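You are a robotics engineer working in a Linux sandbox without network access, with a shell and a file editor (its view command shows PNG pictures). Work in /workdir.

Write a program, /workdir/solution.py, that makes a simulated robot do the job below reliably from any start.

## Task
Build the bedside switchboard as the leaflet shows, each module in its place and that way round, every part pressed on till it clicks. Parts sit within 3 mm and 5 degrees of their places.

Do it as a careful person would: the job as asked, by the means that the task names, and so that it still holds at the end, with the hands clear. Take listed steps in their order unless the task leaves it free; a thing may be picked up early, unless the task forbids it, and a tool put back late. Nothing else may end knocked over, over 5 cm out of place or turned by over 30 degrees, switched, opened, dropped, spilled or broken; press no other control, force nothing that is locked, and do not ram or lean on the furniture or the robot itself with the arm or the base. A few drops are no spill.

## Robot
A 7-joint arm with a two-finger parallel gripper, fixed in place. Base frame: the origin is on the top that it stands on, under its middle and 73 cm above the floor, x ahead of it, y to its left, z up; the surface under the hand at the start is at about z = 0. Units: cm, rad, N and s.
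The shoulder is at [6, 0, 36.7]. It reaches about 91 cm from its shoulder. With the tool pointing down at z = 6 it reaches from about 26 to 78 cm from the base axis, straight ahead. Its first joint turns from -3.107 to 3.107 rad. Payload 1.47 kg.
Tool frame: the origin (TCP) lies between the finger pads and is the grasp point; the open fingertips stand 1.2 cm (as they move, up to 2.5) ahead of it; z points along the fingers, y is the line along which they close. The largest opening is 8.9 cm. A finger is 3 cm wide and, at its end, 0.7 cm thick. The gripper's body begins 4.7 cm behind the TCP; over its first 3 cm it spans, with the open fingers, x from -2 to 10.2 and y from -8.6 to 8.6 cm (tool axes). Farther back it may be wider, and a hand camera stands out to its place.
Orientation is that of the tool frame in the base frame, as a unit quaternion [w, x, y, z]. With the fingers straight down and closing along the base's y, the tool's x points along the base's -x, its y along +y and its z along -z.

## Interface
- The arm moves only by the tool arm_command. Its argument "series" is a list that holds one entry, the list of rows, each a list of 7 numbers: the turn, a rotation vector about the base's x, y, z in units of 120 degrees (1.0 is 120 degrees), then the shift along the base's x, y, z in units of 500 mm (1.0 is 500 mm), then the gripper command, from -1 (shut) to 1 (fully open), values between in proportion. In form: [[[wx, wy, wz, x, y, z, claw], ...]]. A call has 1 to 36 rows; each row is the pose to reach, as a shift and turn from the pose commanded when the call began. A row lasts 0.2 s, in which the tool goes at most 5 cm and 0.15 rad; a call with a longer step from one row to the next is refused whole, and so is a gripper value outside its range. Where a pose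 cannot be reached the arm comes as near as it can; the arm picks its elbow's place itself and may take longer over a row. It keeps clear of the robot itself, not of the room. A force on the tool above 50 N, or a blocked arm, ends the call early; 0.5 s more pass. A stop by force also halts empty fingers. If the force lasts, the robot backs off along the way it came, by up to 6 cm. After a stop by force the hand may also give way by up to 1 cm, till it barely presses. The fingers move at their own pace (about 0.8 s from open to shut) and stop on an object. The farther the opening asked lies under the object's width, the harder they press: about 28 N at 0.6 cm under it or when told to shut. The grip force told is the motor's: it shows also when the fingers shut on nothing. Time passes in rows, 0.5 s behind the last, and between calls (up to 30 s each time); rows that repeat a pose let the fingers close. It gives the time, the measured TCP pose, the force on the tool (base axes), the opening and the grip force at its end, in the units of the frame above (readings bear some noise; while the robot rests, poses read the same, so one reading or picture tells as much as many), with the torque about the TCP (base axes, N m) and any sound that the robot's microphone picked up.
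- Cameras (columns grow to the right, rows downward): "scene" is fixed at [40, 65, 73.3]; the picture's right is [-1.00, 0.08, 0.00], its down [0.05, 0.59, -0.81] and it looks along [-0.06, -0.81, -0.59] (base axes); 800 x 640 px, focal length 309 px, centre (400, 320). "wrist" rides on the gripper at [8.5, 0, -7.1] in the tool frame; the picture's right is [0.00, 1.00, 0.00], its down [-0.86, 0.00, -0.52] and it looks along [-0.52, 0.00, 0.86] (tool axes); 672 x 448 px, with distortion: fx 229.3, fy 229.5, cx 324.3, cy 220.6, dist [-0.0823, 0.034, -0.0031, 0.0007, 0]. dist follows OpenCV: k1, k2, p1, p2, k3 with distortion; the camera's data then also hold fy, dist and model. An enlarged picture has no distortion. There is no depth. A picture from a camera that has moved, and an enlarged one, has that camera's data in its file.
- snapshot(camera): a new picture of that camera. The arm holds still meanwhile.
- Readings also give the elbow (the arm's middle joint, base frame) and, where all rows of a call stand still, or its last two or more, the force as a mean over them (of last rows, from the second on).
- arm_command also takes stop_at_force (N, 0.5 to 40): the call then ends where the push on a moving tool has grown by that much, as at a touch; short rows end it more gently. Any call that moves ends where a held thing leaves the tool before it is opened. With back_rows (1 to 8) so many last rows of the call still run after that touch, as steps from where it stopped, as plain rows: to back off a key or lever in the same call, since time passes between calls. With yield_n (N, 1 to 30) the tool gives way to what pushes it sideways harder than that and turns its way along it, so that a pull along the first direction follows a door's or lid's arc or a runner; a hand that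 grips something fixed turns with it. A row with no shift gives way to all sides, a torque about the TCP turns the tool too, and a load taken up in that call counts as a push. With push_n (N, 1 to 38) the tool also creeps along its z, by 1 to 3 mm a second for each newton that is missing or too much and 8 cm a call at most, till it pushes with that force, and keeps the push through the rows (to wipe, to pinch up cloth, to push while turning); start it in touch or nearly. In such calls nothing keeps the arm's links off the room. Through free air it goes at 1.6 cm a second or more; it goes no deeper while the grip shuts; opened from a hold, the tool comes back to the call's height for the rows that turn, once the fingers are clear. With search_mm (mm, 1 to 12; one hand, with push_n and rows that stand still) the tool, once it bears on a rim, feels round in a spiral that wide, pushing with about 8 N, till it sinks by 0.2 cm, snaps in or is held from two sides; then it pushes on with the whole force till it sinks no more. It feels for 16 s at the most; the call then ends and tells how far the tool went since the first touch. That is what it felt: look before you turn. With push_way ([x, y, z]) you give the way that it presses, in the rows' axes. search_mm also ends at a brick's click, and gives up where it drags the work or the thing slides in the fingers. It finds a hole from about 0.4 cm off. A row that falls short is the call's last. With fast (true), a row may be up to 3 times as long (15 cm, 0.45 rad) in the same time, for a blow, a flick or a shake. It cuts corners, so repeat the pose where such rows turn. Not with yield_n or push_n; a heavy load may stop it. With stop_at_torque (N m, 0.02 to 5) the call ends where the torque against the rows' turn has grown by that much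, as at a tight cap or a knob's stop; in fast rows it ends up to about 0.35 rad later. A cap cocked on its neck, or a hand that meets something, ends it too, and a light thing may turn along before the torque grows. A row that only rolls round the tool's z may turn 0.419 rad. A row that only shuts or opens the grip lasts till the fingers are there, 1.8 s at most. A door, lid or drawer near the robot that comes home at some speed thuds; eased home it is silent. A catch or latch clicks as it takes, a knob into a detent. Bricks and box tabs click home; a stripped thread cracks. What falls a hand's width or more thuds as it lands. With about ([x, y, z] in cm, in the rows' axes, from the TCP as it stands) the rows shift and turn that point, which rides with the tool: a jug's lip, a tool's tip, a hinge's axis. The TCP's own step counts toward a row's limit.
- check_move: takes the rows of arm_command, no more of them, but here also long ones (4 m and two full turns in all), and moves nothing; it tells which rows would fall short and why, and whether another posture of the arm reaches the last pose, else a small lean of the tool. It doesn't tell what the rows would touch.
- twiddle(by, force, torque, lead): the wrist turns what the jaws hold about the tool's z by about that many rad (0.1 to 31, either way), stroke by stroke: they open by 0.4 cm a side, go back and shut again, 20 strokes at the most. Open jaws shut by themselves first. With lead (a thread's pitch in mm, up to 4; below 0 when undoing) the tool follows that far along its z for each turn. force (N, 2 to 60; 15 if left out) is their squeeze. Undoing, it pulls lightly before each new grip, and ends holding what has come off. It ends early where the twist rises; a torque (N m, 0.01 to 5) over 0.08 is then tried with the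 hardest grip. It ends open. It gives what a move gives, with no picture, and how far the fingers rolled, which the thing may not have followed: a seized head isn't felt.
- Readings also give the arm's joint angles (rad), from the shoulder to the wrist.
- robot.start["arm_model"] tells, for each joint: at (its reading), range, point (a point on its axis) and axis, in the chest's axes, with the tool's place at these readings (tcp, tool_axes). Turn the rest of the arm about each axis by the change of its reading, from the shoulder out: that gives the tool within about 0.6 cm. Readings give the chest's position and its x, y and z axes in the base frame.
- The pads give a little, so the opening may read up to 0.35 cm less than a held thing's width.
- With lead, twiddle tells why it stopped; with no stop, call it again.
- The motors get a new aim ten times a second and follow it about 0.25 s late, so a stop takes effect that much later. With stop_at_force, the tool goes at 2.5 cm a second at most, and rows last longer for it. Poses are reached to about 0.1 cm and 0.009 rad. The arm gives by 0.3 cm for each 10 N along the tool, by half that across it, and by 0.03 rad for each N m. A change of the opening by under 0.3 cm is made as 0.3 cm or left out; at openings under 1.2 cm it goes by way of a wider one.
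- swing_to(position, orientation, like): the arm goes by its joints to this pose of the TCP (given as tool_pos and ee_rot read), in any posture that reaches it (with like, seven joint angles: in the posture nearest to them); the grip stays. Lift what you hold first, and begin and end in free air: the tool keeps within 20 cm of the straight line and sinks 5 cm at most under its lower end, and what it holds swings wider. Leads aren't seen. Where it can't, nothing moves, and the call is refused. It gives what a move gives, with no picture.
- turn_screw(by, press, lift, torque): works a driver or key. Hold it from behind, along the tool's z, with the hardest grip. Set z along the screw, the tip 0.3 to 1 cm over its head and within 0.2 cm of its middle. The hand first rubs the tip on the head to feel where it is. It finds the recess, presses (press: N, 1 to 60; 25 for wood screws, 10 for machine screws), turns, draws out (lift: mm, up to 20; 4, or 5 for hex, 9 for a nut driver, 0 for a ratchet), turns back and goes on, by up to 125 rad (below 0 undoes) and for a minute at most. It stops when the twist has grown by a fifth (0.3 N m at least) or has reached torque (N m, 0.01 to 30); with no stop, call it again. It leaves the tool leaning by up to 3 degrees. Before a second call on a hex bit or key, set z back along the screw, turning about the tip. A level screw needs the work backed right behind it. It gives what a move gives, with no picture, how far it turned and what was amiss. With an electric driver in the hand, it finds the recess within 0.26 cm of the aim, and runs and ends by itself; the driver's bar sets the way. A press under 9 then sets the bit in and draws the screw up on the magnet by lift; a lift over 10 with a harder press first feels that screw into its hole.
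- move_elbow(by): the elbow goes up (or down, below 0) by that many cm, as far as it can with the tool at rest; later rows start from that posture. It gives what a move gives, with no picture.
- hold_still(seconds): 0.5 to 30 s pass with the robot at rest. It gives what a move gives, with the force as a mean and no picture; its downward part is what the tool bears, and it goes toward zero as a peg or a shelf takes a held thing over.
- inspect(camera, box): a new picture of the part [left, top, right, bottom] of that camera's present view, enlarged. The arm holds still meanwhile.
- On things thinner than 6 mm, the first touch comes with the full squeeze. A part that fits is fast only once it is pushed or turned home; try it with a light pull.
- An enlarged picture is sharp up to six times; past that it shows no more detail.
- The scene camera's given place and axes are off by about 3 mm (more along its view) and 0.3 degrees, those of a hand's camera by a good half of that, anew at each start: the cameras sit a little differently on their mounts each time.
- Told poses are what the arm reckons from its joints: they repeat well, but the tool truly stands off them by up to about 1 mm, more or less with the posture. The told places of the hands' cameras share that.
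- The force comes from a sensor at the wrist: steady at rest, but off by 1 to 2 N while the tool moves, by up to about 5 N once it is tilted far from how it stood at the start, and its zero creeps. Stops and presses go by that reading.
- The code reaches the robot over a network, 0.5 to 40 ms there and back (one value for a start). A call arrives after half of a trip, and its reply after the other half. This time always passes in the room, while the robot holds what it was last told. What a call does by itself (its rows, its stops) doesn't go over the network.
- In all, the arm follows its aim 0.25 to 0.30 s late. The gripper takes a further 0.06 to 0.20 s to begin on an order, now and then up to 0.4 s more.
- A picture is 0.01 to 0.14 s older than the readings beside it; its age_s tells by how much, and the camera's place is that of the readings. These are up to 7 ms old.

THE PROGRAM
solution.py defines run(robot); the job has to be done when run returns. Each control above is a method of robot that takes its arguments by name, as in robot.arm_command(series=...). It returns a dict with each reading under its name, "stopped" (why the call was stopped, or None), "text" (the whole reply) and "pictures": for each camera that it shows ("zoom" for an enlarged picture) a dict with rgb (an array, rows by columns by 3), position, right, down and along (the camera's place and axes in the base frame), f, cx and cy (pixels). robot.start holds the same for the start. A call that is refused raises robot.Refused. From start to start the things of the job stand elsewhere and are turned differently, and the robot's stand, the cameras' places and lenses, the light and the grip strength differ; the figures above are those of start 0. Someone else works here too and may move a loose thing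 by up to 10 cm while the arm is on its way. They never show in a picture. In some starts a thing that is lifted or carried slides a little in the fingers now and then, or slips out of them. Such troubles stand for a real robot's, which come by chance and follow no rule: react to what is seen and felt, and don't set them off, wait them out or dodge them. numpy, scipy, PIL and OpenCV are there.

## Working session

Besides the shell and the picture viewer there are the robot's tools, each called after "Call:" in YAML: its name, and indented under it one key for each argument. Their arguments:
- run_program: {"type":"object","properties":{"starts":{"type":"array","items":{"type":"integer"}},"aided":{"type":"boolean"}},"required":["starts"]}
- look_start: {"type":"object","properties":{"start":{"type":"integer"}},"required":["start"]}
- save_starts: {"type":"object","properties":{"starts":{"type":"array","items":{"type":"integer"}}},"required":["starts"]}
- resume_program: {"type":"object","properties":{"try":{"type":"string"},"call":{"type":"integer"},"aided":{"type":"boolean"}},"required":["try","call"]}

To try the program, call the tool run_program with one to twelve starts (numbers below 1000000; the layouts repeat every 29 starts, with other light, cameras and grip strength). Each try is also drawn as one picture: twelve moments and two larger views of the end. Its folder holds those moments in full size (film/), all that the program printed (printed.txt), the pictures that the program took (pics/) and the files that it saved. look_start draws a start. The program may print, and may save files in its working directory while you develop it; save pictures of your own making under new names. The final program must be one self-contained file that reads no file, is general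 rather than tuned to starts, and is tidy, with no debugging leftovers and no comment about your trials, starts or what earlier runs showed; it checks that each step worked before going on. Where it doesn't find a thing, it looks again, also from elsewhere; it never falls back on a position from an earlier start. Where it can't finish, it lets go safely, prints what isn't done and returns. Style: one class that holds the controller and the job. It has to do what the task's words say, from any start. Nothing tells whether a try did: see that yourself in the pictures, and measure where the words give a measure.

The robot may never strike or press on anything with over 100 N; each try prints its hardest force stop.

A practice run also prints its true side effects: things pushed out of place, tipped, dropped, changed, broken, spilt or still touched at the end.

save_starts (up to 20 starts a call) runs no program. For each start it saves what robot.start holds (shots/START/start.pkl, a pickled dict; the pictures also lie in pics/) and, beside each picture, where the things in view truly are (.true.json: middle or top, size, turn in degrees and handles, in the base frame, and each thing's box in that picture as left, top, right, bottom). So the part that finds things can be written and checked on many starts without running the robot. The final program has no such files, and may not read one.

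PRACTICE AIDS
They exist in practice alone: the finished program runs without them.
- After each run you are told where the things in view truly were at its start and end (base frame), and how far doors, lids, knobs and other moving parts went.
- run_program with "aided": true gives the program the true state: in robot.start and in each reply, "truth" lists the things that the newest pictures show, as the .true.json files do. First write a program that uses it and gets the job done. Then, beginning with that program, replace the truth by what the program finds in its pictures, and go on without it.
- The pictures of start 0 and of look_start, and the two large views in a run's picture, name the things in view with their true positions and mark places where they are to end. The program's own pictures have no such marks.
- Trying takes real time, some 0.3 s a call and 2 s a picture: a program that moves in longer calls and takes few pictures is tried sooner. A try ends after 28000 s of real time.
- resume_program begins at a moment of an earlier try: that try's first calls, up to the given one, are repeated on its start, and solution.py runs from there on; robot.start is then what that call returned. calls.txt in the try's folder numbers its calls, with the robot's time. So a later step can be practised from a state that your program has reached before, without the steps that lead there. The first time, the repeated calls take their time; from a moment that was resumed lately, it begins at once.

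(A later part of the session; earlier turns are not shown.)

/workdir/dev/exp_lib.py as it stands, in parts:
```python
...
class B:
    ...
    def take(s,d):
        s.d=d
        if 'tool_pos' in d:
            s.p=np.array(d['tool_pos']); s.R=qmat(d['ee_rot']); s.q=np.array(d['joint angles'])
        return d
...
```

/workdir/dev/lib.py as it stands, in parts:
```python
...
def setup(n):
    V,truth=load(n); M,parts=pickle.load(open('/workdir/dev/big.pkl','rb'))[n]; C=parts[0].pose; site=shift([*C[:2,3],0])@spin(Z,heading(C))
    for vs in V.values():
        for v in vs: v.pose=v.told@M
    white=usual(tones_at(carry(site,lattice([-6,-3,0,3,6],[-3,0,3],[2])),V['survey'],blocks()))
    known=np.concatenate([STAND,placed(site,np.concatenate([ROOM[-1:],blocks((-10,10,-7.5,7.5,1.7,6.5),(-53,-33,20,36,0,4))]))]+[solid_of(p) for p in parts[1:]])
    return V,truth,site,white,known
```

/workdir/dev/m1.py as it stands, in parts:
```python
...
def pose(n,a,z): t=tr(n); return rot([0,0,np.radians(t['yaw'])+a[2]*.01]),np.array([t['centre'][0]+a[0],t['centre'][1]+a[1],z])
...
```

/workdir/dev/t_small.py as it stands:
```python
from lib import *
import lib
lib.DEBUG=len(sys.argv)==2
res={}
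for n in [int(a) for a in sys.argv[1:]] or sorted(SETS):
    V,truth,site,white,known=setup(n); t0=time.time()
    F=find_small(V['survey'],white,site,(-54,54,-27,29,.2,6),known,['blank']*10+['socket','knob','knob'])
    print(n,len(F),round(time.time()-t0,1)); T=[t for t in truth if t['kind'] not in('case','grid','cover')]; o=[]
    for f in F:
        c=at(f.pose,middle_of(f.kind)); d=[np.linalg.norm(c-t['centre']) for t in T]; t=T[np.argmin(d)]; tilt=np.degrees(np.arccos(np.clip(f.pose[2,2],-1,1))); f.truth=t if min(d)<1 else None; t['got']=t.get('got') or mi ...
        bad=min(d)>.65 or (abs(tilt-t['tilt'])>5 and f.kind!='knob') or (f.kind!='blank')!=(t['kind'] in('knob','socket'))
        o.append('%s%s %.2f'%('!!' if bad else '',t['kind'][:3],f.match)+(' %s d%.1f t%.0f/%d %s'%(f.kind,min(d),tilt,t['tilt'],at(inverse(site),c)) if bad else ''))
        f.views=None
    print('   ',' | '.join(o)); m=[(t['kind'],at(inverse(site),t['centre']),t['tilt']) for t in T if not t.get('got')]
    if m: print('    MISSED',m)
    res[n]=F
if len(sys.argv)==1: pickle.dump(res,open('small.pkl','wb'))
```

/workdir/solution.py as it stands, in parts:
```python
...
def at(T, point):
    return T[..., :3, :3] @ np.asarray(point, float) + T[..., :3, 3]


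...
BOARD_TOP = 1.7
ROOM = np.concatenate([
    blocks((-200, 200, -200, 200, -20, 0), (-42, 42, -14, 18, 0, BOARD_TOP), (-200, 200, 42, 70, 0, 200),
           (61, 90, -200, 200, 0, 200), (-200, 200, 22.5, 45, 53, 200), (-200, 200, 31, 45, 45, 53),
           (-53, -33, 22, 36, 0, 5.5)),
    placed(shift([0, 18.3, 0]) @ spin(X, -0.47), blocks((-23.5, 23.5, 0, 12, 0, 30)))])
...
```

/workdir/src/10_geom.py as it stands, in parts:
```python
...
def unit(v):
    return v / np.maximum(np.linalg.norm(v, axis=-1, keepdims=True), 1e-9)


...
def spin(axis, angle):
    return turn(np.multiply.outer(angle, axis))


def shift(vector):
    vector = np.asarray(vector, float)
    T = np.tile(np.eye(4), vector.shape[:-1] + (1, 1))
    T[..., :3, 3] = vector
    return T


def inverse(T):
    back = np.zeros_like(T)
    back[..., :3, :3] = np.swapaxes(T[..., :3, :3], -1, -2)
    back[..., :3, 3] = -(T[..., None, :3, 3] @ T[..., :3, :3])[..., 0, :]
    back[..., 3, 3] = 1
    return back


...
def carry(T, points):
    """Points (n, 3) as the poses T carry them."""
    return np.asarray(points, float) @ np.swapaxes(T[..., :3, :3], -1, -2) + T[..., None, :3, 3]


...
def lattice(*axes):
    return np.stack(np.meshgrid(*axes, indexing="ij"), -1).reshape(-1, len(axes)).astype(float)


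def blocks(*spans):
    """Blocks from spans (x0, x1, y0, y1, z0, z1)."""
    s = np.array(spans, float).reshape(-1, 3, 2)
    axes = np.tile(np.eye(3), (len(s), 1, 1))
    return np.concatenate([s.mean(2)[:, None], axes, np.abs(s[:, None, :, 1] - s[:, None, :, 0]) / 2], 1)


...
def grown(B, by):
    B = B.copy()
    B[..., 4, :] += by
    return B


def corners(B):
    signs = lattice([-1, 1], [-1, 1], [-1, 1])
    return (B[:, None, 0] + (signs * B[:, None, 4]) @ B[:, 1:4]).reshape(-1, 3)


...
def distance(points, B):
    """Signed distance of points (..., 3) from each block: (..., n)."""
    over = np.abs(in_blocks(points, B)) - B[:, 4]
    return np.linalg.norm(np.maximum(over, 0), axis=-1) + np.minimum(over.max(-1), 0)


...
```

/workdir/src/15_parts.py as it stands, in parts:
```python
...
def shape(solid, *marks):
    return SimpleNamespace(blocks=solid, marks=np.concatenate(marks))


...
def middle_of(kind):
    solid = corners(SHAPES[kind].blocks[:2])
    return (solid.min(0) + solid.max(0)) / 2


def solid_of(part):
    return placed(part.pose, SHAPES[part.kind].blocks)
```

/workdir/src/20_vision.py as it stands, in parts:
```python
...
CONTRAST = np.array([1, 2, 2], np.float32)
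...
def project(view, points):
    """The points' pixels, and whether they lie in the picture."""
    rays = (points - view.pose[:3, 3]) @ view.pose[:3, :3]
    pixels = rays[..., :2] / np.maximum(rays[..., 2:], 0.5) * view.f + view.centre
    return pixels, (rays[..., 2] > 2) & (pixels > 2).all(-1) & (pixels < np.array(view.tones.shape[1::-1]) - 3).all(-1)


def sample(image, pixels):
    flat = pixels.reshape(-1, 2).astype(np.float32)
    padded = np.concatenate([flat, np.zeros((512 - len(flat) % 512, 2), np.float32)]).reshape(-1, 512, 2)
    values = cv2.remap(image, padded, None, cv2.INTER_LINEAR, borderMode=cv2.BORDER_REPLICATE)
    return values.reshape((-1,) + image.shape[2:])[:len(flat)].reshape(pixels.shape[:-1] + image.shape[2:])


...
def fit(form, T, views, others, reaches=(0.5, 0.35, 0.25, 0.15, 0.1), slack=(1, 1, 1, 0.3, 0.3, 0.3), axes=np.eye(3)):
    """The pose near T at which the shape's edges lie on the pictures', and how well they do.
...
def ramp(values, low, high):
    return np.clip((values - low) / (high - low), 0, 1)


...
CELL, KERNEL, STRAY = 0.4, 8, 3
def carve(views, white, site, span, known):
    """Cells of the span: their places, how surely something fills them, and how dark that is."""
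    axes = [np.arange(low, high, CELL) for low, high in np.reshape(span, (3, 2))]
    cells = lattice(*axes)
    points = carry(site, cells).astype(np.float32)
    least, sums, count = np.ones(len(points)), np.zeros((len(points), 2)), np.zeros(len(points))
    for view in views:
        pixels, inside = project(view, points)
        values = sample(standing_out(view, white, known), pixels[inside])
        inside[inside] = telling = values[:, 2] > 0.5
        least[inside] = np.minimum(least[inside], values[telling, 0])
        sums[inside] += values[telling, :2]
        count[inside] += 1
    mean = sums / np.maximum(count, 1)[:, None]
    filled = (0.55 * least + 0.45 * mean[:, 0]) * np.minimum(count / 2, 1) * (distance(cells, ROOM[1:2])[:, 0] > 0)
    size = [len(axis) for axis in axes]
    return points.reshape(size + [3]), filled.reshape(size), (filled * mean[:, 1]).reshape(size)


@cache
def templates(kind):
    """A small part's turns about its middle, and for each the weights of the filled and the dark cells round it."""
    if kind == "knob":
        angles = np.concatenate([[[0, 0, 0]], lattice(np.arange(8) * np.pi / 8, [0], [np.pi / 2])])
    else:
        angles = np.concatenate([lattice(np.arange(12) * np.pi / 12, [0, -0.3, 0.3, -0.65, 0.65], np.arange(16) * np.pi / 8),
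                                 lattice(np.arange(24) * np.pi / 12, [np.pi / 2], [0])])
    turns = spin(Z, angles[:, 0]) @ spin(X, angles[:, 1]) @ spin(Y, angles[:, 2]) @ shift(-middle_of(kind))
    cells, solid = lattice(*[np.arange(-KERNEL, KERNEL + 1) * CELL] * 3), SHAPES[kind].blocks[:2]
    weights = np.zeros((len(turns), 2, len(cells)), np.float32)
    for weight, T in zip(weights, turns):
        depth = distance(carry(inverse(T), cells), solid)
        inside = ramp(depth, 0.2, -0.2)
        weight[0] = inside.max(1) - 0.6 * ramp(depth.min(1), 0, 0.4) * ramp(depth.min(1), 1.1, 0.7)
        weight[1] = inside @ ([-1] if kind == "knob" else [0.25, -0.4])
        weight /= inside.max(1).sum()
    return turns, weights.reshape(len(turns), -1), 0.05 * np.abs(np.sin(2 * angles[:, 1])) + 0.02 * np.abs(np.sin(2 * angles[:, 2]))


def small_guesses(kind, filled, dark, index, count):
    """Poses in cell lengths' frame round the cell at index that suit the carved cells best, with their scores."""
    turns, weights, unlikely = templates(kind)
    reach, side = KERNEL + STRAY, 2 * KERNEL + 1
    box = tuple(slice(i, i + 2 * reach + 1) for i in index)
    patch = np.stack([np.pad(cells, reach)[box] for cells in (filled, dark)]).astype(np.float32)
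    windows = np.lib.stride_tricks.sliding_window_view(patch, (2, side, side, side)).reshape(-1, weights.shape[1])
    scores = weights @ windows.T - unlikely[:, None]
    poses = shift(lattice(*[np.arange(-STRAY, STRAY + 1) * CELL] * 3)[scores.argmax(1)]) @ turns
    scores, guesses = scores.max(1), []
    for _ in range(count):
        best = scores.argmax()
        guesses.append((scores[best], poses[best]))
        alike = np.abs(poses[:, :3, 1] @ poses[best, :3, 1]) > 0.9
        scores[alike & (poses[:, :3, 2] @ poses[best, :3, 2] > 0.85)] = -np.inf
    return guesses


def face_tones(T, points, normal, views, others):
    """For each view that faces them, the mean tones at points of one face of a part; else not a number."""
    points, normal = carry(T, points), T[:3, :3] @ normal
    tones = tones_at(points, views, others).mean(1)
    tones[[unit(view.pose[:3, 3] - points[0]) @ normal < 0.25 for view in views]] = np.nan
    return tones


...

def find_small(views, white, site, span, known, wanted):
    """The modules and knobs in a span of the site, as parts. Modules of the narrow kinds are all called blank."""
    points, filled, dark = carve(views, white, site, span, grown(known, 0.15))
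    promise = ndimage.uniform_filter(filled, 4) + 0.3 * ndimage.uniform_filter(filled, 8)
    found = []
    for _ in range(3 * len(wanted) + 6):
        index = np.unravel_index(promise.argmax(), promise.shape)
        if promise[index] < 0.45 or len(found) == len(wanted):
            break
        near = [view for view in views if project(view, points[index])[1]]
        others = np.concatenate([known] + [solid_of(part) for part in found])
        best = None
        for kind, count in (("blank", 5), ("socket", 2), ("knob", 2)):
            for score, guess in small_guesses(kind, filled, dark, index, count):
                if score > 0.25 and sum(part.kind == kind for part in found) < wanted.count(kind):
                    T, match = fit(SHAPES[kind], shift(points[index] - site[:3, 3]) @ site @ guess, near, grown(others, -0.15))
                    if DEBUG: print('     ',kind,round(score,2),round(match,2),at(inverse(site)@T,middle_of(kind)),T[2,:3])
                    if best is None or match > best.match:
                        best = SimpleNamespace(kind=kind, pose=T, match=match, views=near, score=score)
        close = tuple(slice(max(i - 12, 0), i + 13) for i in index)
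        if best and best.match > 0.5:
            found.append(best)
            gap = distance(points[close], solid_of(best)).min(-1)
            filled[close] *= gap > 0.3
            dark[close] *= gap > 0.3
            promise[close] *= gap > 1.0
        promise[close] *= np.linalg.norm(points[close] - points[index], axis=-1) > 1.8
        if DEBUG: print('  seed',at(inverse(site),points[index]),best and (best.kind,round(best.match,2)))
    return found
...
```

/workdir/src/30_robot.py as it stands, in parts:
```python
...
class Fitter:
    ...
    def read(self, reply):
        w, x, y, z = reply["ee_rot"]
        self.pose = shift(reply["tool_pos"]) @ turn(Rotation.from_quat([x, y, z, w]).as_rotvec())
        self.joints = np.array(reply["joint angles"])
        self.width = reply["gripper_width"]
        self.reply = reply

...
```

View /tmp/a.jpg

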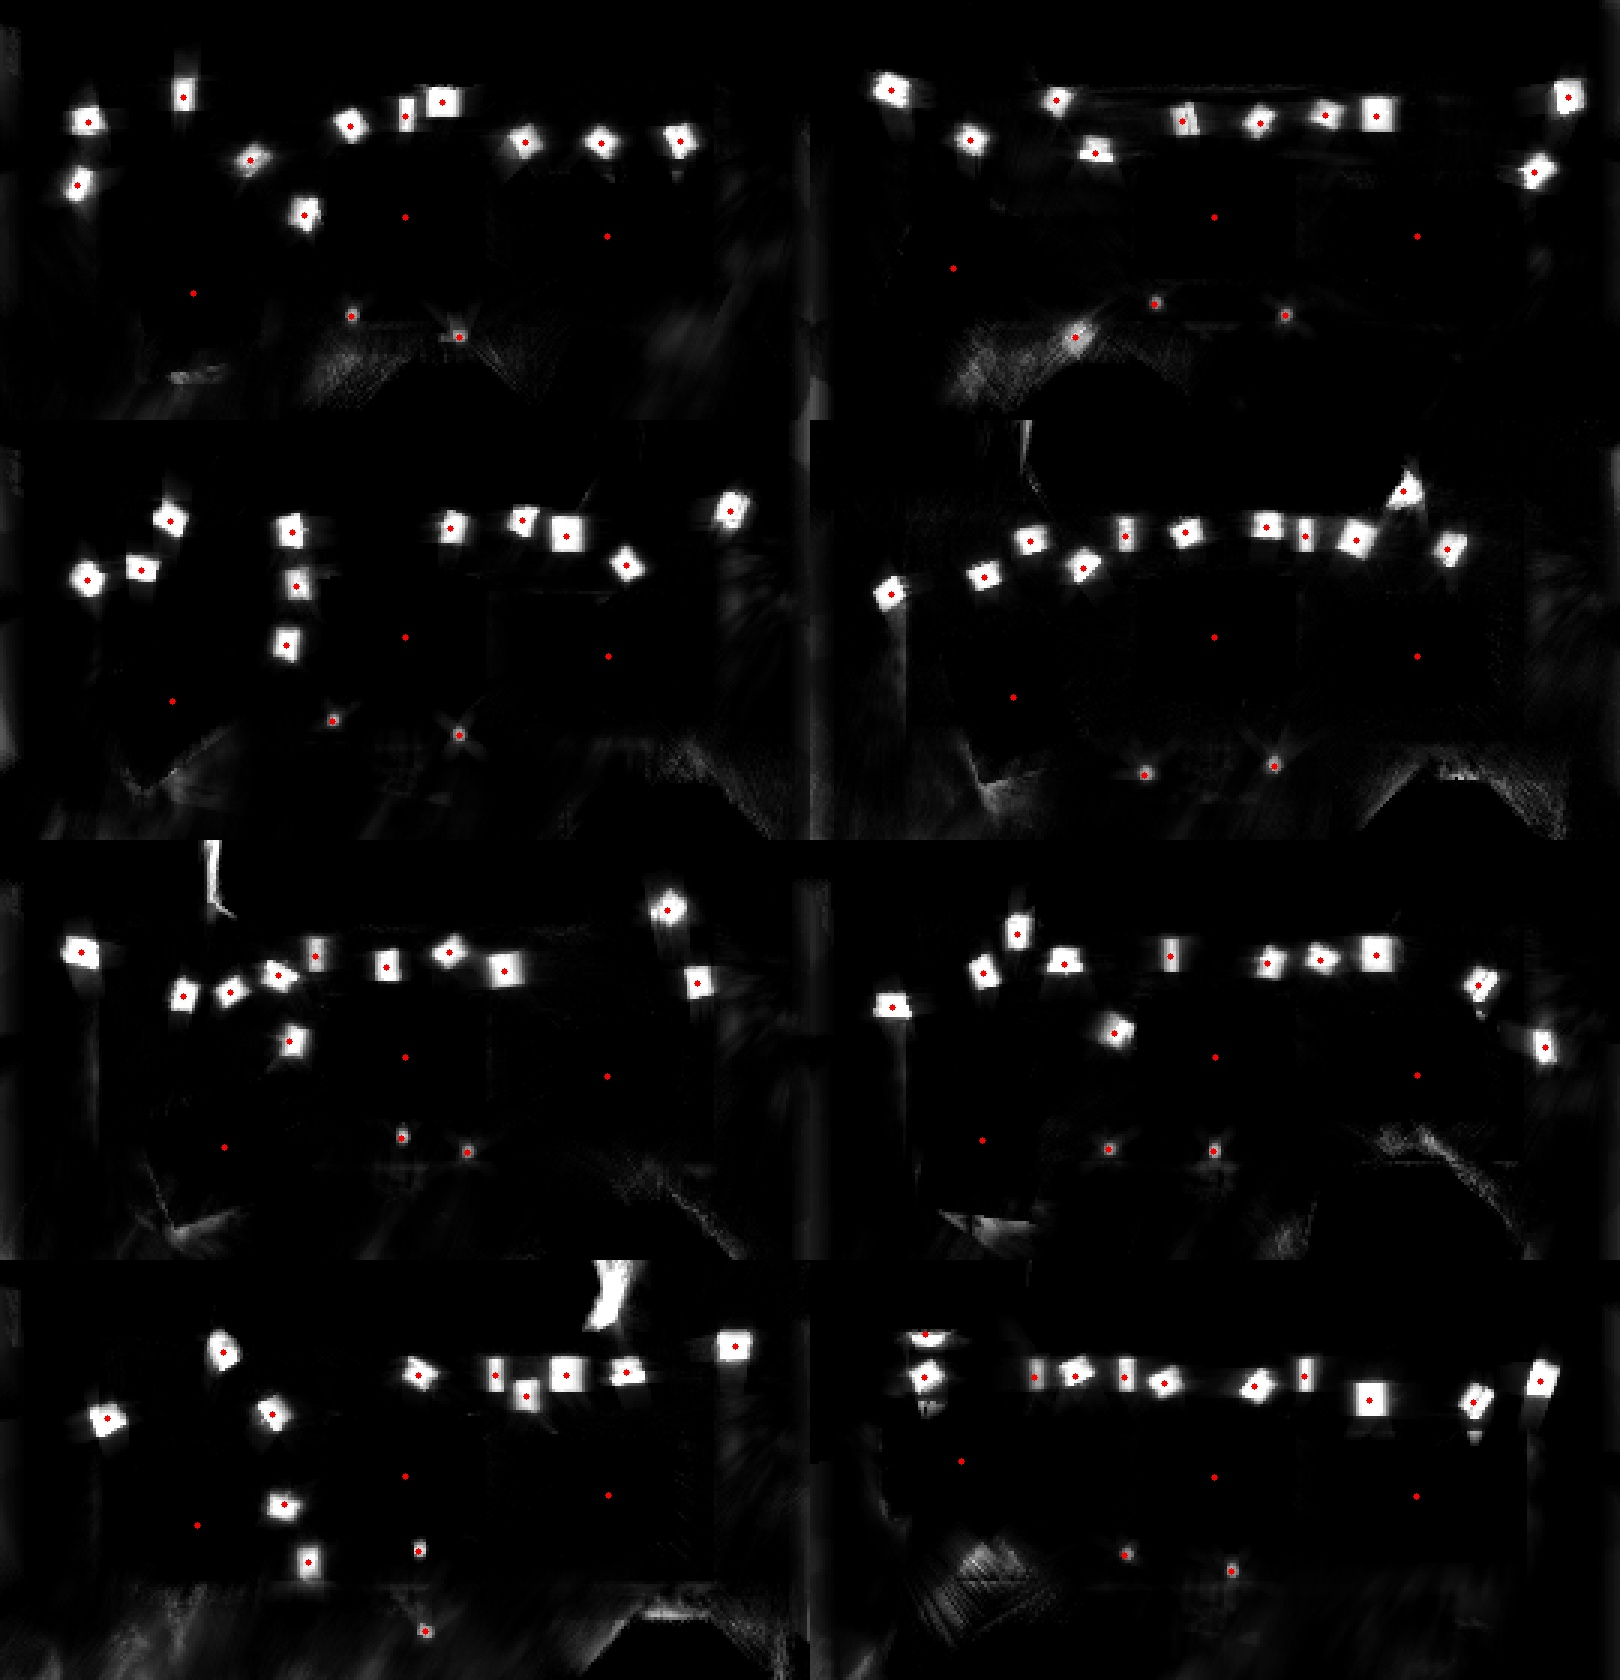

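```bash
cd /workdir; sed -i 's/(-53,-33,20,36,0,4)/(-53,-33,23,36,0,4)/' dev/lib.py; sed -i 's/carve(views, white, site, span, grown(known, 0.15))/carve(views, white, site, span, grown(known, 0.2))/' src/20_vision.py; cd dev; timeout 500 python3 t_small.py 3 | head -120
```

```text
      blank 0.61 0.41 [ 4.79 14.78  4.86] [ 1.   -0.01 -0.02]
      blank 0.6 0.42 [ 4.79 14.77  4.76] [-1.   -0.05  0.02]
      blank 0.51 0.27 [ 4.85 15.16  4.61] [ 1.    0.05 -0.04]
      blank 0.51 0.25 [ 4.77 15.03  4.57] [1.   0.07 0.  ]
      blank 0.5 0.26 [ 4.81 15.06  4.58] [-1.    0.04 -0.01]
      socket 0.67 0.39 [ 4.92 15.    4.26] [-0.06  1.    0.01]
      socket 0.67 0.44 [ 4.88 15.16  4.07] [-0.  0.  1.]
  seed [ 5.2 15.   5.4] ('socket', np.float64(0.44))
      blank 0.61 0.41 [ 4.79 14.78  4.86] [ 1.   -0.01 -0.02]
      blank 0.6 0.42 [ 4.79 14.77  4.76] [-1.   -0.05  0.02]
      blank 0.52 0.21 [ 4.76 15.83  3.73] [-0.02  1.    0.07]
      blank 0.52 0.2 [ 4.76 15.78  3.72] [ 0.06  1.   -0.01]
      blank 0.51 0.27 [ 4.85 15.16  4.61] [ 1.    0.05 -0.04]
      socket 0.71 0.37 [ 4.81 14.89  4.01] [-1.   -0.06  0.05]
      socket 0.71 0.41 [ 4.9  14.88  3.82] [-0.05  1.    0.06]
  seed [ 4.8 15.8  3.8] ('blank', np.float64(0.42))
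      blank 0.64 0.79 [-7.2  12.24  2.74] [1.   0.01 0.08]
      blank 0.57 0.32 [-7.26 12.18  3.35] [ 0.75  0.03 -0.66]
      blank 0.55 0.31 [-7.19 12.2   2.98] [ 1.    0.02 -0.01]
      blank 0.55 0.24 [-7.18 12.24  3.67] [0.01 1.   0.02]
      blank 0.55 0.47 [-7.11 12.26  3.38] [ 0.74 -0.02  0.67]
      socket 0.64 0.38 [-7.19 12.25  3.79] [1.   0.02 0.02]
      socket 0.63 0.35 [-7.2  12.27  3.72] [-0.01  1.    0.03]
  seed [-7.2 12.6  3.4] ('blank', np.float64(0.79))
      blank 0.58 0.51 [-13.72   0.38   2.88] [1.   0.   0.09]
      blank 0.56 0.37 [-13.16   0.24   3.37] [0.05 0.02 1.  ]
      blank 0.54 0.41 [-13.69   0.26   2.94] [-0.99 -0.06 -0.11]
      blank 0.54 0.34 [-13.23   0.19   2.98] [-0.71  0.05  0.7 ]
      blank 0.52 0.36 [-13.58   0.22   3.37] [ 0.71 -0.03 -0.71]
      socket 0.55 0.25 [-13.58   0.2    3.68] [-0.04  1.   -0.  ]
      socket 0.54 0.26 [-13.63   0.26   3.62] [ 1.    0.02 -0.01]
  seed [-13.2   0.6   3.4] ('blank', np.float64(0.51))
      blank 0.6 0.59 [26.08  9.9   2.84] [1.   0.02 0.05]
      blank 0.55 0.3 [26.05  9.81  3.03] [ 1.   -0.03 -0.05]
      blank 0.54 0.39 [25.94  9.95  3.31] [ 0.82 -0.57 -0.02]
      blank 0.54 0.31 [26.11  9.85  3.4 ] [ 0.76 -0.04  0.64]
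      blank 0.53 0.33 [25.99  9.78  3.35] [ 0.74 -0.01 -0.67]
      socket 0.58 0.34 [26.06  9.88  3.79] [ 1.    0.   -0.01]
      socket 0.57 0.35 [26.05  9.87  3.83] [-0.01  1.   -0.01]
  seed [26.4  9.8  3.4] ('blank', np.float64(0.59))
      blank 0.59 0.45 [-29.7   16.07   3.22] [-0.36 -0.02  0.93]
      blank 0.58 0.43 [-29.61  16.21   3.39] [ 0.37  0.05 -0.93]
      blank 0.55 0.37 [-29.5   16.2    3.32] [-0.74  0.01 -0.67]
      blank 0.54 0.41 [-29.53  16.14   3.27] [0.48 0.01 0.88]
      blank 0.54 0.86 [-29.57  16.06   2.69] [-1.    0.01  0.08]
      socket 0.54 0.31 [-29.9   16.13   3.88] [-0.07  1.   -0.01]
      socket 0.54 0.31 [-29.9   16.22   3.83] [ 1.    0.06 -0.02]
  seed [-29.6  16.6   3.4] ('blank', np.float64(0.86))
      blank 0.51 0.58 [-43.57   4.27   2.  ] [ 0. -0.  1.]
      blank 0.46 0.35 [-43.61   4.26   2.1 ] [-0.03  1.   -0.01]
      blank 0.46 0.38 [-43.64   4.24   2.12] [0.04 1.   0.03]
      blank 0.46 0.4 [-43.62   4.2    2.07] [-0.71  0.04  0.71]
      blank 0.46 0.36 [-43.63   4.26   2.54] [ 0.32  0.28 -0.9 ]
      socket 0.48 0.25 [-43.6    4.25   2.26] [-0.92  0.02  0.38]
      socket 0.47 0.3 [-43.55   4.17   2.2 ] [ 0.01  1.   -0.01]
  seed [-43.2   4.6   3. ] ('blank', np.float64(0.58))
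      blank 0.55 0.75 [16.07 10.01  2.77] [1.   0.01 0.08]
      blank 0.5 0.46 [15.56  9.73  3.12] [ 0.67 -0.   -0.74]
      blank 0.47 0.33 [15.98  9.78  3.03] [ 1.   -0.01 -0.  ]
      blank 0.47 0.31 [15.94 10.18  3.  ] [1.   0.01 0.04]
      blank 0.46 0.49 [16.02  9.76  2.84] [-0.99  0.01 -0.14]
      socket 0.49 0.37 [16.06  9.94  3.97] [ 1.    0.02 -0.03]
      socket 0.48 0.32 [16.01  9.83  4.04] [ 0.    1.   -0.01]
  seed [16.  10.2  3.4] ('blank', np.float64(0.75))
      blank 0.61 0.41 [ 4.79 14.78  4.86] [ 1.   -0.01 -0.02]
      blank 0.6 0.42 [ 4.79 14.77  4.76] [-1.   -0.05  0.02]
      blank 0.52 0.21 [ 4.76 15.83  3.73] [-0.02  1.    0.07]
      blank 0.52 0.2 [ 4.76 15.78  3.72] [ 0.06  1.   -0.01]
      blank 0.51 0.27 [ 4.85 15.16  4.61] [ 1.    0.05 -0.04]
      socket 0.71 0.37 [ 4.81 14.89  4.01] [-1.   -0.06  0.05]
      socket 0.71 0.41 [ 4.9  14.88  3.82] [-0.05  1.    0.06]
  seed [ 3.6 14.6  4.6] ('blank', np.float64(0.42))
      blank 0.46 0.42 [-42.63  12.91   1.55] [ 1.  -0.1 -0. ]
      blank 0.43 0.28 [-42.77  12.57   1.42] [ 1.   -0.02 -0.01]
      blank 0.42 0.41 [-42.4   13.03   1.47] [ 0.76 -0.58 -0.29]
      blank 0.41 0.38 [-42.76  12.99   1.37] [-1.   -0.05  0.02]
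      blank 0.41 0.36 [-42.71  12.97   1.4 ] [ 0.73 -0.06 -0.68]
      socket 0.47 0.34 [-42.72  13.01   1.37] [ 0.94 -0.01 -0.35]
      socket 0.47 0.35 [-42.77  12.67   1.37] [ 0.02  1.   -0.  ]
  seed [-42.8  13.    0.2] ('blank', np.float64(0.42))
      blank 0.57 0.55 [ 0.06 13.47  4.3 ] [0.04 0.02 1.  ]
      blank 0.54 0.47 [ 0.01 13.46  4.41] [-0.03  0.01 -1.  ]
      blank 0.46 0.43 [ 0.02 13.84  3.85] [ 0.02  1.   -0.  ]
      blank 0.46 0.45 [ 0.02 13.8   3.87] [-0.03  1.    0.  ]
      blank 0.45 0.35 [-0.36 13.45  4.09] [-0.7  -0.01  0.72]
      socket 0.41 0.29 [ 0.07 13.45  3.77] [-0.01  1.    0.02]
      socket 0.4 0.26 [ 0.05 13.39  3.7 ] [-0.01  1.    0.04]
  seed [ 0.4 14.6  5. ] ('blank', np.float64(0.55))
      blank 0.64 0.79 [36.82 10.25  2.73] [1.   0.01 0.05]
      blank 0.57 0.44 [36.44 10.16  3.11] [ 0.75 -0.02 -0.66]
      blank 0.54 0.31 [36.37 10.16  2.94] [ 1.   -0.02  0.02]
      blank 0.51 0.41 [36.38 10.14  3.45] [ 0.01  0.01 -1.  ]
      blank 0.51 0.44 [36.87 10.2   3.43] [0.77 0.03 0.63]
      socket 0.61 0.36 [36.57 10.15  4.04] [ 1.    0.02 -0.08]
      socket 0.6 0.36 [36.54 10.17  3.99] [-0.02  1.   -0.06]
  seed [36.4  9.8  3.4] ('blank', np.float64(0.79))
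      blank 0.56 0.33 [ 5.12 14.86  4.71] [1.   0.01 0.07]
      blank 0.56 0.35 [ 5.12 14.79  4.72] [-1.    0.04  0.05]
      blank 0.5 0.27 [ 5.52 14.84  3.77] [0.03 1.   0.04]
      blank 0.49 0.29 [ 5.2  15.12  4.99] [1.   0.04 0.03]
      blank 0.49 0.31 [ 5.15 15.11  4.93] [-0.99  0.06 -0.11]
      socket 0.69 0.39 [ 5.06 14.87  3.82] [-0.03  1.    0.03]
      socket 0.68 0.35 [ 5.08 14.89  3.95] [-1.   -0.03  0.  ]
  seed [ 6.4 16.2  4.6] ('socket', np.float64(0.39))
      blank 0.52 0.66 [-42.34  12.71   2.2 ] [ 0.8  -0.58  0.18]
      blank 0.47 0.39 [-42.38  12.68   2.3 ] [ 0.74 -0.58 -0.35]
      blank 0.46 0.36 [-42.38  12.65   2.22] [0.01 1.   0.03]
      blank 0.46 0.42 [-42.64  12.91   1.55] [ 1.  -0.1 -0. ]
      blank 0.45 0.36 [-42.78  12.97   1.83] [ 0.02 -0.01 -1.  ]
      socket 0.55 0.33 [-42.8   12.68   2.05] [ 1.   -0.02 -0.01]
      socket 0.54 0.31 [-42.78  12.67   2.05] [ 0.03  1.   -0.02]
  seed [-42.4  13.4   2.6] ('blank', np.float64(0.66))
      blank 0.61 0.4 [ 4.79 14.78  4.87] [ 1.   -0.01 -0.02]
      blank 0.6 0.42 [ 4.81 14.77  4.77] [-1.   -0.05  0.02]
      blank 0.51 0.27 [ 4.86 15.16  4.63] [ 1.    0.05 -0.04]
      blank 0.51 0.25 [ 4.78 15.03  4.58] [1.   0.08 0.  ]
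      blank 0.5 0.26 [ 4.81 15.06  4.58] [-1.    0.03 -0.01]
      socket 0.71 0.37 [ 4.81 14.89  4.01] [-1.   -0.06  0.05]
      socket 0.71 0.4 [ 4.89 14.88  3.83] [-0.05  1.    0.05]
  seed [ 6.  14.2  3.8] ('blank', np.float64(0.42))Exception ignored on flushing sys.stdout:
BrokenPipeError: [Errno 32] Broken pipe
```

```bash
cd /workdir; python3 - <<'E'
s=open('src/20_vision.py').read()
a=s.index('@cache\ndef templates'); b=s.index('def face_tones')
s=s[:a]+'''@cache
def templates(kind):
    """A small part's turns about its middle, for each the weights of the cells round it, and how unlikely it is."""
    if kind == "knob":
        angles = np.concatenate([[[0, 0, 0]], lattice(np.arange(8) * np.pi / 8, [0], [np.pi / 2])])
    else:
        angles = np.concatenate([lattice(np.arange(12) * np.pi / 12, [0, -0.3, 0.3, -0.65, 0.65], np.arange(16) * np.pi / 8),
                                 lattice(np.arange(24) * np.pi / 12, [np.pi / 2], [0])])
    turns = spin(Z, angles[:, 0]) @ spin(X, angles[:, 1]) @ spin(Y, angles[:, 2]) @ shift(-middle_of(kind))
    cells, solid = lattice(*[np.arange(-KERNEL, KERNEL + 1) * CELL] * 3), SHAPES[kind].blocks[:2]
    weights = np.zeros((len(turns), 2, len(cells)), np.float32)
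    for weight, T in zip(weights, turns):
        depth = distance(carry(inverse(T), cells), solid)
        inside = ramp(depth, 0.2, -0.2)
        beside = ramp(depth.min(1), 0, 0.4) * ramp(depth.min(1), 1.1, 0.7) * ramp(cells[:, 2], 1.0, 0.0)
        weight[0] = inside.max(1) - 0.8 * beside
        weight[1] = inside @ ([-1] if kind == "knob" else [0.25, -0.4])
        weight /= np.sqrt(inside.max(1).sum())
    leaning = np.abs(np.sin(2 * angles[:, 1:])).sum(1) > 0.1
    return turns, weights.reshape(len(turns), -1) / np.sqrt(inside.max(1).sum()), leaning


def ground(points):
    """The height of the board or table under points of the site."""
    return BOARD_TOP * (np.abs(points[..., :2] - ROOM[1, 0, :2]) < ROOM[1, 4, :2]).all(-1)


def small_guesses(kind, cells, patch, count):
    """Poses in the site at which a part rests on the ground and suits the carved patch, with their scores.

    The cells are the places that its middle may take.
    """
    turns, weights, leaning = templates(kind)
    windows = np.lib.stride_tricks.sliding_window_view(patch, (2,) + (2 * KERNEL + 1,) * 3).reshape(-1, weights.shape[1])
    points = carry(turns, corners(SHAPES[kind].blocks))[:, None] + cells[:, :, 0].reshape(-1, 1, 3)
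    floor = ground(points)
    gap = (points[..., 2] - floor).min(2)[..., None] + np.arange(cells.shape[2]) * CELL
    astride = floor.min(2) < floor.max(2)
    unlikely = np.where(astride, 0.02, leaning[:, None])[..., None] + 0.3 * np.maximum(np.abs(gap) - CELL / 2, 0)
    scores = weights @ windows.T - unlikely.reshape(len(turns), -1)
    where = scores.argmax(1)
    poses = shift(cells.reshape(-1, 3)[where] - gap.reshape(len(turns), -1)[np.arange(len(turns)), where, None] * Z) @ turns
    scores, guesses = scores.max(1), []
    for _ in range(count):
        best = scores.argmax()
        guesses.append((scores[best], poses[best]))
        alike = np.abs(poses[:, :3, 1] @ poses[best, :3, 1]) > 0.92
        scores[alike & (poses[:, :3, 2] @ poses[best, :3, 2] > 0.92)] = -np.inf
    return guesses


'''+s[b:]
a=s.index('def find_small')
s=s[:a]+'''LEVEL = (1, 1, 0.003, 0.002, 0.002, 0.3)


def refit(kind, T, views, others):
    """Fits a resting part from a rough pose on: first along the ground, then freely."""
    T = fit(SHAPES[kind], T, views, others, (0.6, 0.4, 0.3), LEVEL)[0]
    return fit(SHAPES[kind], T, views, others, (0.3, 0.2, 0.15, 0.1))


def find_small(views, white, site, span, known, wanted):
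    """The modules and knobs in a span of the site, as parts. Modules of the narrow kinds are all called blank."""
    margin = (KERNEL + STRAY) * CELL
    span = np.concatenate([np.add(span, [-margin, margin] * 2), [0.6 - KERNEL * CELL, 4.3 + KERNEL * CELL]])
    cells, carved = carve(views, white, site, span, grown(known, 0.2))
    found, reach = [], KERNEL + STRAY
    tried = np.pad(np.zeros(np.subtract(cells.shape[:2], 2 * reach), bool), reach, constant_values=True)
    for _ in range(3 * len(wanted) + 6):
        mass = (carved[0] * (cells[..., 2] < ground(cells) + 2.2)).sum(2) * CELL
        promise = (ndimage.gaussian_filter(mass, 1.6) - 0.8 * ndimage.gaussian_filter(mass, 6)) * ~tried
        promise += 0.5 * ndimage.gaussian_filter(mass, 3.5) * ~tried
        i, j = np.unravel_index(promise.argmax(), promise.shape)
        if promise[i, j] < 0.2 or len(found) == len(wanted):
            break
        close = slice(i - reach, i + reach + 1), slice(j - reach, j + reach + 1)
        middles = cells[close][KERNEL:-KERNEL, KERNEL:-KERNEL, KERNEL:-KERNEL]
        near = [view for view in views if project(view, at(site, middles.mean((0, 1, 2))))[1]]
        others = np.concatenate([known] + [solid_of(part) for part in found])
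        best = SimpleNamespace(match=0.0)
        for kind, count in (("blank", 5), ("socket", 2), ("knob", 2)):
            if sum(part.kind == kind for part in found) < wanted.count(kind):
                for score, guess in small_guesses(kind, middles, carved[(slice(None), *close)], count):
                    if score > 0.15:
                        T, match = refit(kind, site @ guess, near, grown(others, -0.15))
                        if DEBUG: print('     ',kind,round(score,2),round(match,2),at(inverse(site)@T,middle_of(kind)),T[2,:3])
                        if match > best.match:
                            best = SimpleNamespace(kind=kind, pose=T, match=match, views=near, score=score)
        if best.match > 0.5:
            found.append(best)
            carved[(slice(None), *close)] *= distance(carry(site, cells[close]), solid_of(best)).min(-1) > 0.7
        tried[i - 3:i + 4, j - 3:j + 4] = True
        if DEBUG: print('  seed',cells[i,j,0,:2],round(promise[i,j],2),getattr(best,'kind',0),round(best.match,2))
    return found
DEBUG=0
'''
s=s.replace('''    return points.reshape(size + [3]), filled.reshape(size), (filled * mean[:, 1]).reshape(size)''','''    return cells.reshape(size + [3]), np.stack([filled, filled * mean[:, 1]]).reshape([2] + size).astype(np.float32)''')
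s=s.replace('''    points = carry(site, cells).astype(np.float32)
    least''','''    above = (cells[:, 2] > ground(cells)) & (cells[:, 2] < 6.5)
    points = carry(site, cells[above]).astype(np.float32)
    least''')
s=s.replace('''    filled = (0.55 * least + 0.45 * mean[:, 0]) * np.minimum(count / 2, 1) * (distance(cells, ROOM[1:2])[:, 0] > 0)
    size = [len(axis) for axis in axes]
    return cells.reshape(size + [3]), np.stack([filled, filled * mean[:, 1]]).reshape([2] + size).astype(np.float32)''','''    filled = (0.55 * least + 0.45 * mean[:, 0]) * np.minimum(count / 2, 1)
    carved, size = np.zeros((2, len(cells)), np.float32), [len(axis) for axis in axes]
    carved[:, above] = filled, filled * mean[:, 1]
    return cells.reshape(size + [3]), carved.reshape([2] + size)''')
open('src/20_vision.py','w').write(s)
E
sed -i 's/(-54,54,-27,29,.2,6)/(-52,52,-25,27)/' dev/t_small.py; cd dev; timeout 500 python3 t_small.py 3 > /tmp/o.txt; grep -v "^      " /tmp/o.txt | cut -c1-400; head -30 /tmp/o.txt
```

```text
  seed [-7.6 12.2] 2.45 blank 0.8
  seed [26.   9.8] 2.42 blank 0.75
  seed [36.4 10.2] 2.33 blank 0.76
  seed [-13.2   0.2] 2.32 blank 0.81
  seed [ 4.8 15.8] 2.31 blank 0.37
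  seed [-29.6  16.6] 2.26 blank 0.86
  seed [15.6 10.2] 2.19 blank 0.83
  seed [-42.8  13. ] 2.14 blank 0.69
  seed [-43.6   4.2] 1.83 blank 0.82
  seed [-20.8   7.8] 1.82 blank 0.87
  seed [-45.6  21.4] 1.6 blank 0.4
  seed [ 4.8 14.2] 1.58 blank 0.37
  seed [ 3.2 15.8] 1.56 blank 0.42
  seed [-47.2  21.4] 1.53 blank 0.37
  seed [-44.   21.4] 1.39 blank 0.41
  seed [ 6.4 15.4] 1.37 socket 0.38
  seed [-37.2  21.4] 1.32 knob 0.43
  seed [-48.8  21.4] 1.23 knob 0.42
  seed [-0.  14.6] 1.2 blank 0.83
  seed [ 3.2 14.2] 1.19 socket 0.38
  seed [  7.2 -16.2] 1.1 knob 0.78
  seed [ -7.2 -13.4] 1.09 knob 0.45
  seed [-42.4  21.4] 1.08 socket 0.31
  seed [ 4.8 17.4] 0.94 socket 0.37
  seed [ 6.4 13.8] 0.85 socket 0.38
  seed [ 6.4 17. ] 0.77 socket 0.37
  seed [-40.8  21.8] 0.75 socket 0.27
  seed [-35.6  21.8] 0.65 knob 0.5
  seed [-30.4 -21.8] 0.62 knob 0.26
  seed [ 3.2 17.4] 0.6 socket 0.27
  seed [-38.8  21.8] 0.59 knob 0.51
  seed [-50.4  21.4] 0.53 socket 0.21
  seed [-29.6  19. ] 0.41 0 0.0
  seed [-28.8 -21.8] 0.38 0 0.0
  seed [-11.6 -22.6] 0.34 0 0.0
  seed [-28.  19.] 0.32 0 0.0
  seed [-45.6  19.8] 0.31 socket 0.29
  seed [ -7.2 -15. ] 0.29 0 0.0
  seed [ 8.  15.4] 0.29 socket 0.36
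  seed [-29.2  20.6] 0.29 0 0.0
  seed [ -7.2 -11.8] 0.28 0 0.0
  seed [-46.   5.] 0.27 0 0.0
  seed [-42.   15.8] 0.25 0 0.0
  seed [-47.6  19.8] 0.25 socket 0.31
  seed [-10.  -22.6] 0.24 0 0.0
3 12 27.4
    swi 0.80 | swi 0.75 | red 0.76 | fan 0.81 | cha 0.86 | swi 0.83 | ind 0.69 | swi 0.82 | bla 0.87 | dim 0.83 | kno 0.78 | !!ind 0.51 knob d9.9 t90/83 [-37.7   21.45   0.95]
    MISSED [('socket', array([ 5.05, 15.35,  3.4 ]), 0), ('knob', array([ -7.16, -13.14,   2.5 ]), 0)]
      blank 0.76 0.8 [-7.2  12.25  2.74] [1.   0.01 0.08]
      blank 0.69 0.35 [-7.17 12.22  2.78] [1.   0.04 0.01]
      blank 0.66 0.3 [-7.51 12.16  2.82] [ 1.   -0.05 -0.01]
      blank 0.65 0.31 [-7.63 12.2   2.82] [1.   0.03 0.  ]
      blank 0.65 0.47 [-7.27 12.2   2.71] [-1.    0.02 -0.03]
      socket 0.65 0.37 [-7.17 12.27  3.89] [1.   0.01 0.02]
      socket 0.64 0.34 [-7.21 12.29  3.9 ] [0.   1.   0.03]
  seed [-7.6 12.2] 2.45 blank 0.8
      blank 0.72 0.75 [26.14  9.96  2.75] [1.   0.01 0.06]
      blank 0.67 0.3 [25.99  9.87  2.79] [ 1.   -0.03 -0.02]
      blank 0.63 0.26 [25.99  9.84  2.79] [ 1.   -0.01 -0.01]
      blank 0.63 0.31 [26.01  9.72  2.75] [-1.    0.01 -0.01]
      blank 0.62 0.24 [26.04  9.81  2.79] [1.   0.   0.01]
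      socket 0.59 0.34 [26.06  9.89  3.91] [ 1.   -0.01 -0.  ]
      socket 0.58 0.36 [26.05  9.89  3.92] [-0.01  1.   -0.  ]
  seed [26.   9.8] 2.42 blank 0.75
      blank 0.78 0.76 [36.79 10.25  2.74] [1.   0.01 0.03]
      blank 0.7 0.34 [36.37 10.19  2.81] [ 1.   -0.02  0.  ]
      blank 0.67 0.28 [36.3  10.27  2.79] [ 1.   -0.02  0.  ]
      blank 0.66 0.3 [36.53 10.27  2.77] [ 1.    0.01 -0.03]
      blank 0.65 0.45 [36.59 10.31  2.75] [-1.    0.02  0.03]
      socket 0.62 0.39 [36.56 10.13  4.06] [ 1.    0.02 -0.07]
      socket 0.61 0.33 [36.48 10.16  3.88] [-0.01  1.   -0.01]
  seed [36.4 10.2] 2.33 blank 0.76
      blank 0.71 0.81 [-13.86   0.44   2.74] [1.   0.   0.03]
      blank 0.67 0.43 [-13.75   0.29   2.8 ] [-1.   -0.01 -0.06]
      blank 0.65 0.36 [-13.18   0.26   3.36] [0.03 0.01 1.  ]
      blank 0.64 0.33 [-13.18   0.27   2.81] [ 1.   -0.03 -0.01]
      blank 0.64 0.34 [-13.27   0.25   2.79] [-1.    0.05 -0.03]
      socket 0.6 0.32 [-13.56   0.26   3.32] [-0.02 -0.02  1.  ]
```

```bash
cd /workdir; python3 - <<'E'
s=open('src/20_vision.py').read()
a=s.index('def small_guesses'); b=s.index('def face_tones')
s=s[:a]+'''def small_guesses(kind, cells, patch, count):
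    """The poses in the site at which a part rests on the ground and suits the carved patch best, and their scores.

    The cells are the places that its middle may take.
    """
    turns, weights, leaning = templates(kind)
    windows = np.lib.stride_tricks.sliding_window_view(patch, (2,) + (2 * KERNEL + 1,) * 3).reshape(-1, weights.shape[1])
    scores = (weights @ windows.T).reshape(len(turns), -1, cells.shape[2])
    places = cells[:, :, 0].reshape(-1, 3)
    points = carry(turns, corners(SHAPES[kind].blocks))[:, None] + places[:, None]
    floor = ground(points)
    rise = (floor - points[..., 2]).max(2)
    level = np.clip(np.rint(rise / CELL).astype(int), 0, cells.shape[2] - 1)
    scores = np.take_along_axis(scores, level[..., None], 2)[..., 0] - (floor.min(2) == floor.max(2)) * leaning[:, None]
    i, j = np.unravel_index(np.argsort(-scores, None)[:count], scores.shape)
    return shift(places[j] + rise[i, j, None] * Z) @ turns[i], scores[i, j]


def rough_match(form, poses, views):
    """For many poses at once: how far the shape's edges run along the pictures' edges, within a few mm."""
    place, first, second, extra = form.marks[::2].astype(np.float32).transpose(1, 0, 2)
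    poses = poses.astype(np.float32)
    points, ways = carry(poses, place), unit(np.cross(first, second)) @ poses[:, :3, :3].transpose(0, 2, 1)
    total, count = np.zeros(len(poses)), np.ones(len(poses))
    for view in views:
        pixels, inside = project(view, points)
        if inside.mean() < 0.5:
            continue
        low, high = pixels[inside].min(0).astype(int), pixels[inside].max(0).astype(int) + 3
        tones = view.tones[low[1]:high[1], low[0]:high[0]] * CONTRAST
        dx, dy = (cv2.Sobel(tones, -1, *order, scale=0.25) for order in ((1, 0), (0, 1)))
        lines = np.dstack([(dy * dy - dx * dx).sum(2), -2 * (dx * dy).sum(2)]) / ((dx * dx + dy * dy).sum(2, keepdims=True) + 0.004)
        blur = 0.13 * view.f / np.linalg.norm(view.pose[:3, 3] - poses[0, :3, 3])
        field = sample(cv2.GaussianBlur(lines, (0, 0), blur), pixels - low)
        sight = (inverse(poses) @ view.pose[:, 3])[:, None, :3] - place
        a, b = (sight * first).sum(2) > 0, (sight * second).sum(2) > 0
        shown = inside & ((a != b) | (a & b & (extra[:, 1] > 0)))
        u, v = np.moveaxis(unit(project(view, points + 0.1 * ways)[0] - pixels), 2, 0)
        total += (shown * (field[..., 0] * (u * u - v * v) + field[..., 1] * 2 * u * v)).sum(1)
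        count += shown.sum(1)
    return total / count


def best_fit(kind, poses, scores, views, others, tries):
    """Fits a part from the most promising of many rough poses on; gives the best pose and its match."""
    form, middles, fits = SHAPES[kind], at(poses, middle_of(kind)), []
    scores = scores + rough_match(form, poses, views)
    for _ in range(tries):
        best = scores.argmax()
        fits.append(fit(form, poses[best], views, others, (0.45, 0.3, 0.25, 0.2, 0.15, 0.1)))
        if DEBUG: print('     ',kind,best,round(scores[best],2),round(fits[-1][1],2),at(fits[-1][0],middle_of(kind)),fits[-1][0][2,:3])
        alike = (poses[:, :3, 2] @ poses[best, :3, 2] > 0.92) & (np.abs(poses[:, :3, 1] @ poses[best, :3, 1]) > 0.92)
        scores[alike & (np.linalg.norm(middles - middles[best], axis=1) < 0.7)] = -np.inf
    return max(fits, key=lambda found: found[1])


'''+s[b:]
a=s.index('LEVEL = ('); b=s.index('def find_small')
s=s[:a]+s[b:]
a=s.index('        for kind, count in (("blank", 5)'); b=s.index('        if best.match > 0.5')
s=s[:a]+'''        for kind, count, tries in (("blank", 900, 3), ("socket", 500, 2), ("knob", 150, 2)):
            if sum(part.kind == kind for part in found) < wanted.count(kind) and best.match < 0.7:
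                guesses, scores = small_guesses(kind, middles, carved[(slice(None), *close)], count)
                if scores[0] > 0.15:
                    T, match = best_fit(kind, site @ guesses, 0.3 * scores, near, grown(others, -0.15), tries)
                    if match > best.match:
                        best = SimpleNamespace(kind=kind, pose=T, match=match, views=near)
'''+s[b:]
open('src/20_vision.py','w').write(s)
E
sed -i 's/(-53,-33,23,36,0,4)/(-53,-33,21,36,0,3)/' dev/lib.py; cd dev; timeout 500 python3 t_small.py 3 > /tmp/o.txt; head -70 /tmp/o.txt; tail -3 /tmp/o.txt
```

```text
      blank 0 0.71 0.8 [45.28 12.75  2.74] [1.   0.01 0.09]
      blank 25 0.5 0.49 [45.21 12.88  2.77] [-0.99  0.03 -0.12]
      blank 144 0.45 0.48 [46.   13.23  2.73] [1.   0.   0.08]
  seed [-7.6 12.2] 2.45 blank 0.8
      blank 0 0.56 0.6 [ 42.97 -20.55   2.73] [ 1.   -0.02  0.04]
      blank 83 0.43 0.45 [ 42.82 -20.73   2.82] [-1.   -0.   -0.07]
      blank 108 0.42 0.38 [ 42.53 -21.17   2.77] [1.   0.01 0.05]
      socket 72 0.42 0.36 [ 43.27 -20.8    3.4 ] [0.02 0.02 1.  ]
      socket 46 0.41 0.35 [ 43.3  -20.43   3.2 ] [ 0.04 -0.02 -1.  ]
  seed [26.   9.8] 2.42 blank 0.6
      blank 1 0.77 0.79 [ 43.33 -31.27   2.72] [1.   0.01 0.05]
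      blank 76 0.53 0.47 [ 43.27 -31.15   2.74] [-1.    0.01 -0.07]
      blank 269 0.51 0.4 [ 42.91 -30.81   3.35] [0.02 0.01 1.  ]
  seed [36.4 10.2] 2.33 blank 0.79
      blank 17 0.65 0.83 [33.49 19.41  2.74] [ 1.   -0.    0.07]
      blank 9 0.46 0.49 [33.71 19.26  2.74] [-1.   -0.02 -0.05]
      blank 712 0.42 0.4 [33.65 19.53  3.25] [-0.01  0.02 -1.  ]
  seed [-13.2   0.2] 2.32 blank 0.83
      blank 63 0.58 0.65 [48.45  1.69  3.35] [0.04 0.03 1.  ]
      blank 558 0.45 0.47 [47.97  0.71  2.92] [ 0.99 -0.05 -0.13]
      blank 314 0.44 0.6 [47.45  0.58  3.32] [0.12 0.   0.99]
      socket 26 0.74 0.76 [48.47  0.55  3.33] [ 0.04 -0.    1.  ]
      socket 18 0.73 0.81 [48.45  0.53  3.35] [0.02 0.03 1.  ]
  seed [ 4.8 15.8] 2.31 socket 0.81
      blank 0 0.65 0.87 [49.09 35.12  2.69] [-1.    0.01  0.08]
      blank 3 0.57 0.62 [49.33 35.06  2.67] [ 0.99  0.04 -0.13]
      blank 8 0.51 0.59 [49.07 35.72  3.24] [ 0.08 -0.02  1.  ]
  seed [-29.6  16.6] 2.26 blank 0.87
      blank 1 0.71 0.84 [ 43.12 -10.58   2.72] [1.   0.   0.07]
      blank 35 0.54 0.49 [ 42.8  -10.48   2.75] [-0.99 -0.   -0.11]
      blank 193 0.42 0.42 [ 42.83 -10.06   3.28] [-0. -0. -1.]
  seed [15.6 10.2] 2.19 blank 0.84
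      blank 113 0.57 0.62 [45.7  47.92  2.3 ] [ 0.78 -0.59  0.21]
      blank 27 0.44 0.47 [45.98 48.03  2.15] [ 0.97 -0.23 -0.05]
      blank 757 0.43 0.36 [45.65 48.71  1.93] [ 0.95 -0.3   0.03]
  seed [-42.8  13. ] 2.15 blank 0.62
      blank 0 0.64 0.76 [37.38 49.22  1.69] [ 0.04 -0.03  1.  ]
      blank 130 0.47 0.55 [37.61 49.18  1.84] [-0.01 -0.04 -1.  ]
      blank 95 0.46 0.46 [37.25 49.15  2.11] [ 0.71 -0.04 -0.7 ]
  seed [-43.6   4.2] 1.83 blank 0.76
      blank 0 0.66 0.87 [40.6  26.12  2.74] [ 1.   -0.    0.04]
      blank 45 0.44 0.53 [40.34 26.29  2.76] [-1.    0.03 -0.06]
      blank 242 0.42 0.4 [40.9  26.64  3.4 ] [-0.01 -0.01  1.  ]
  seed [-20.8   7.8] 1.82 blank 0.87
      blank 0 0.7 0.84 [46.55  5.53  3.31] [0.01 0.01 1.  ]
      blank 2 0.5 0.54 [46.8   5.54  3.45] [-0.08  0.03 -1.  ]
      blank 19 0.47 0.53 [47.26  5.52  3.32] [0.01 0.   1.  ]
  seed [-0.  14.6] 1.29 blank 0.84
      knob 9 0.64 0.77 [17.22 -1.66  0.89] [-0.99  0.12 -0.02]
      knob 16 0.44 0.59 [17.25 -1.73  0.98] [-1.    0.04 -0.03]
  seed [  7.2 -16.2] 1.1 knob 0.77
      knob 17 0.77 0.77 [19.94 12.73  2.38] [ 0.   -0.06  1.  ]
      knob 15 0.44 0.58 [20.01 12.71  2.43] [-1.   -0.    0.07]
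  seed [ -7.2 -13.4] 1.09 knob 0.77
3 13 12.5
    swi 0.80 | swi 0.60 | red 0.79 | fan 0.83 | soc 0.81 | cha 0.87 | swi 0.84 | ind 0.62 | swi 0.76 | bla 0.87 | dim 0.84 | kno 0.77 | kno 0.77
  seed [ -7.2 -13.4] 1.09 knob 0.77
3 13 12.5
    swi 0.80 | swi 0.60 | red 0.79 | fan 0.83 | soc 0.81 | cha 0.87 | swi 0.84 | ind 0.62 | swi 0.76 | bla 0.87 | dim 0.84 | kno 0.77 | kno 0.77
```

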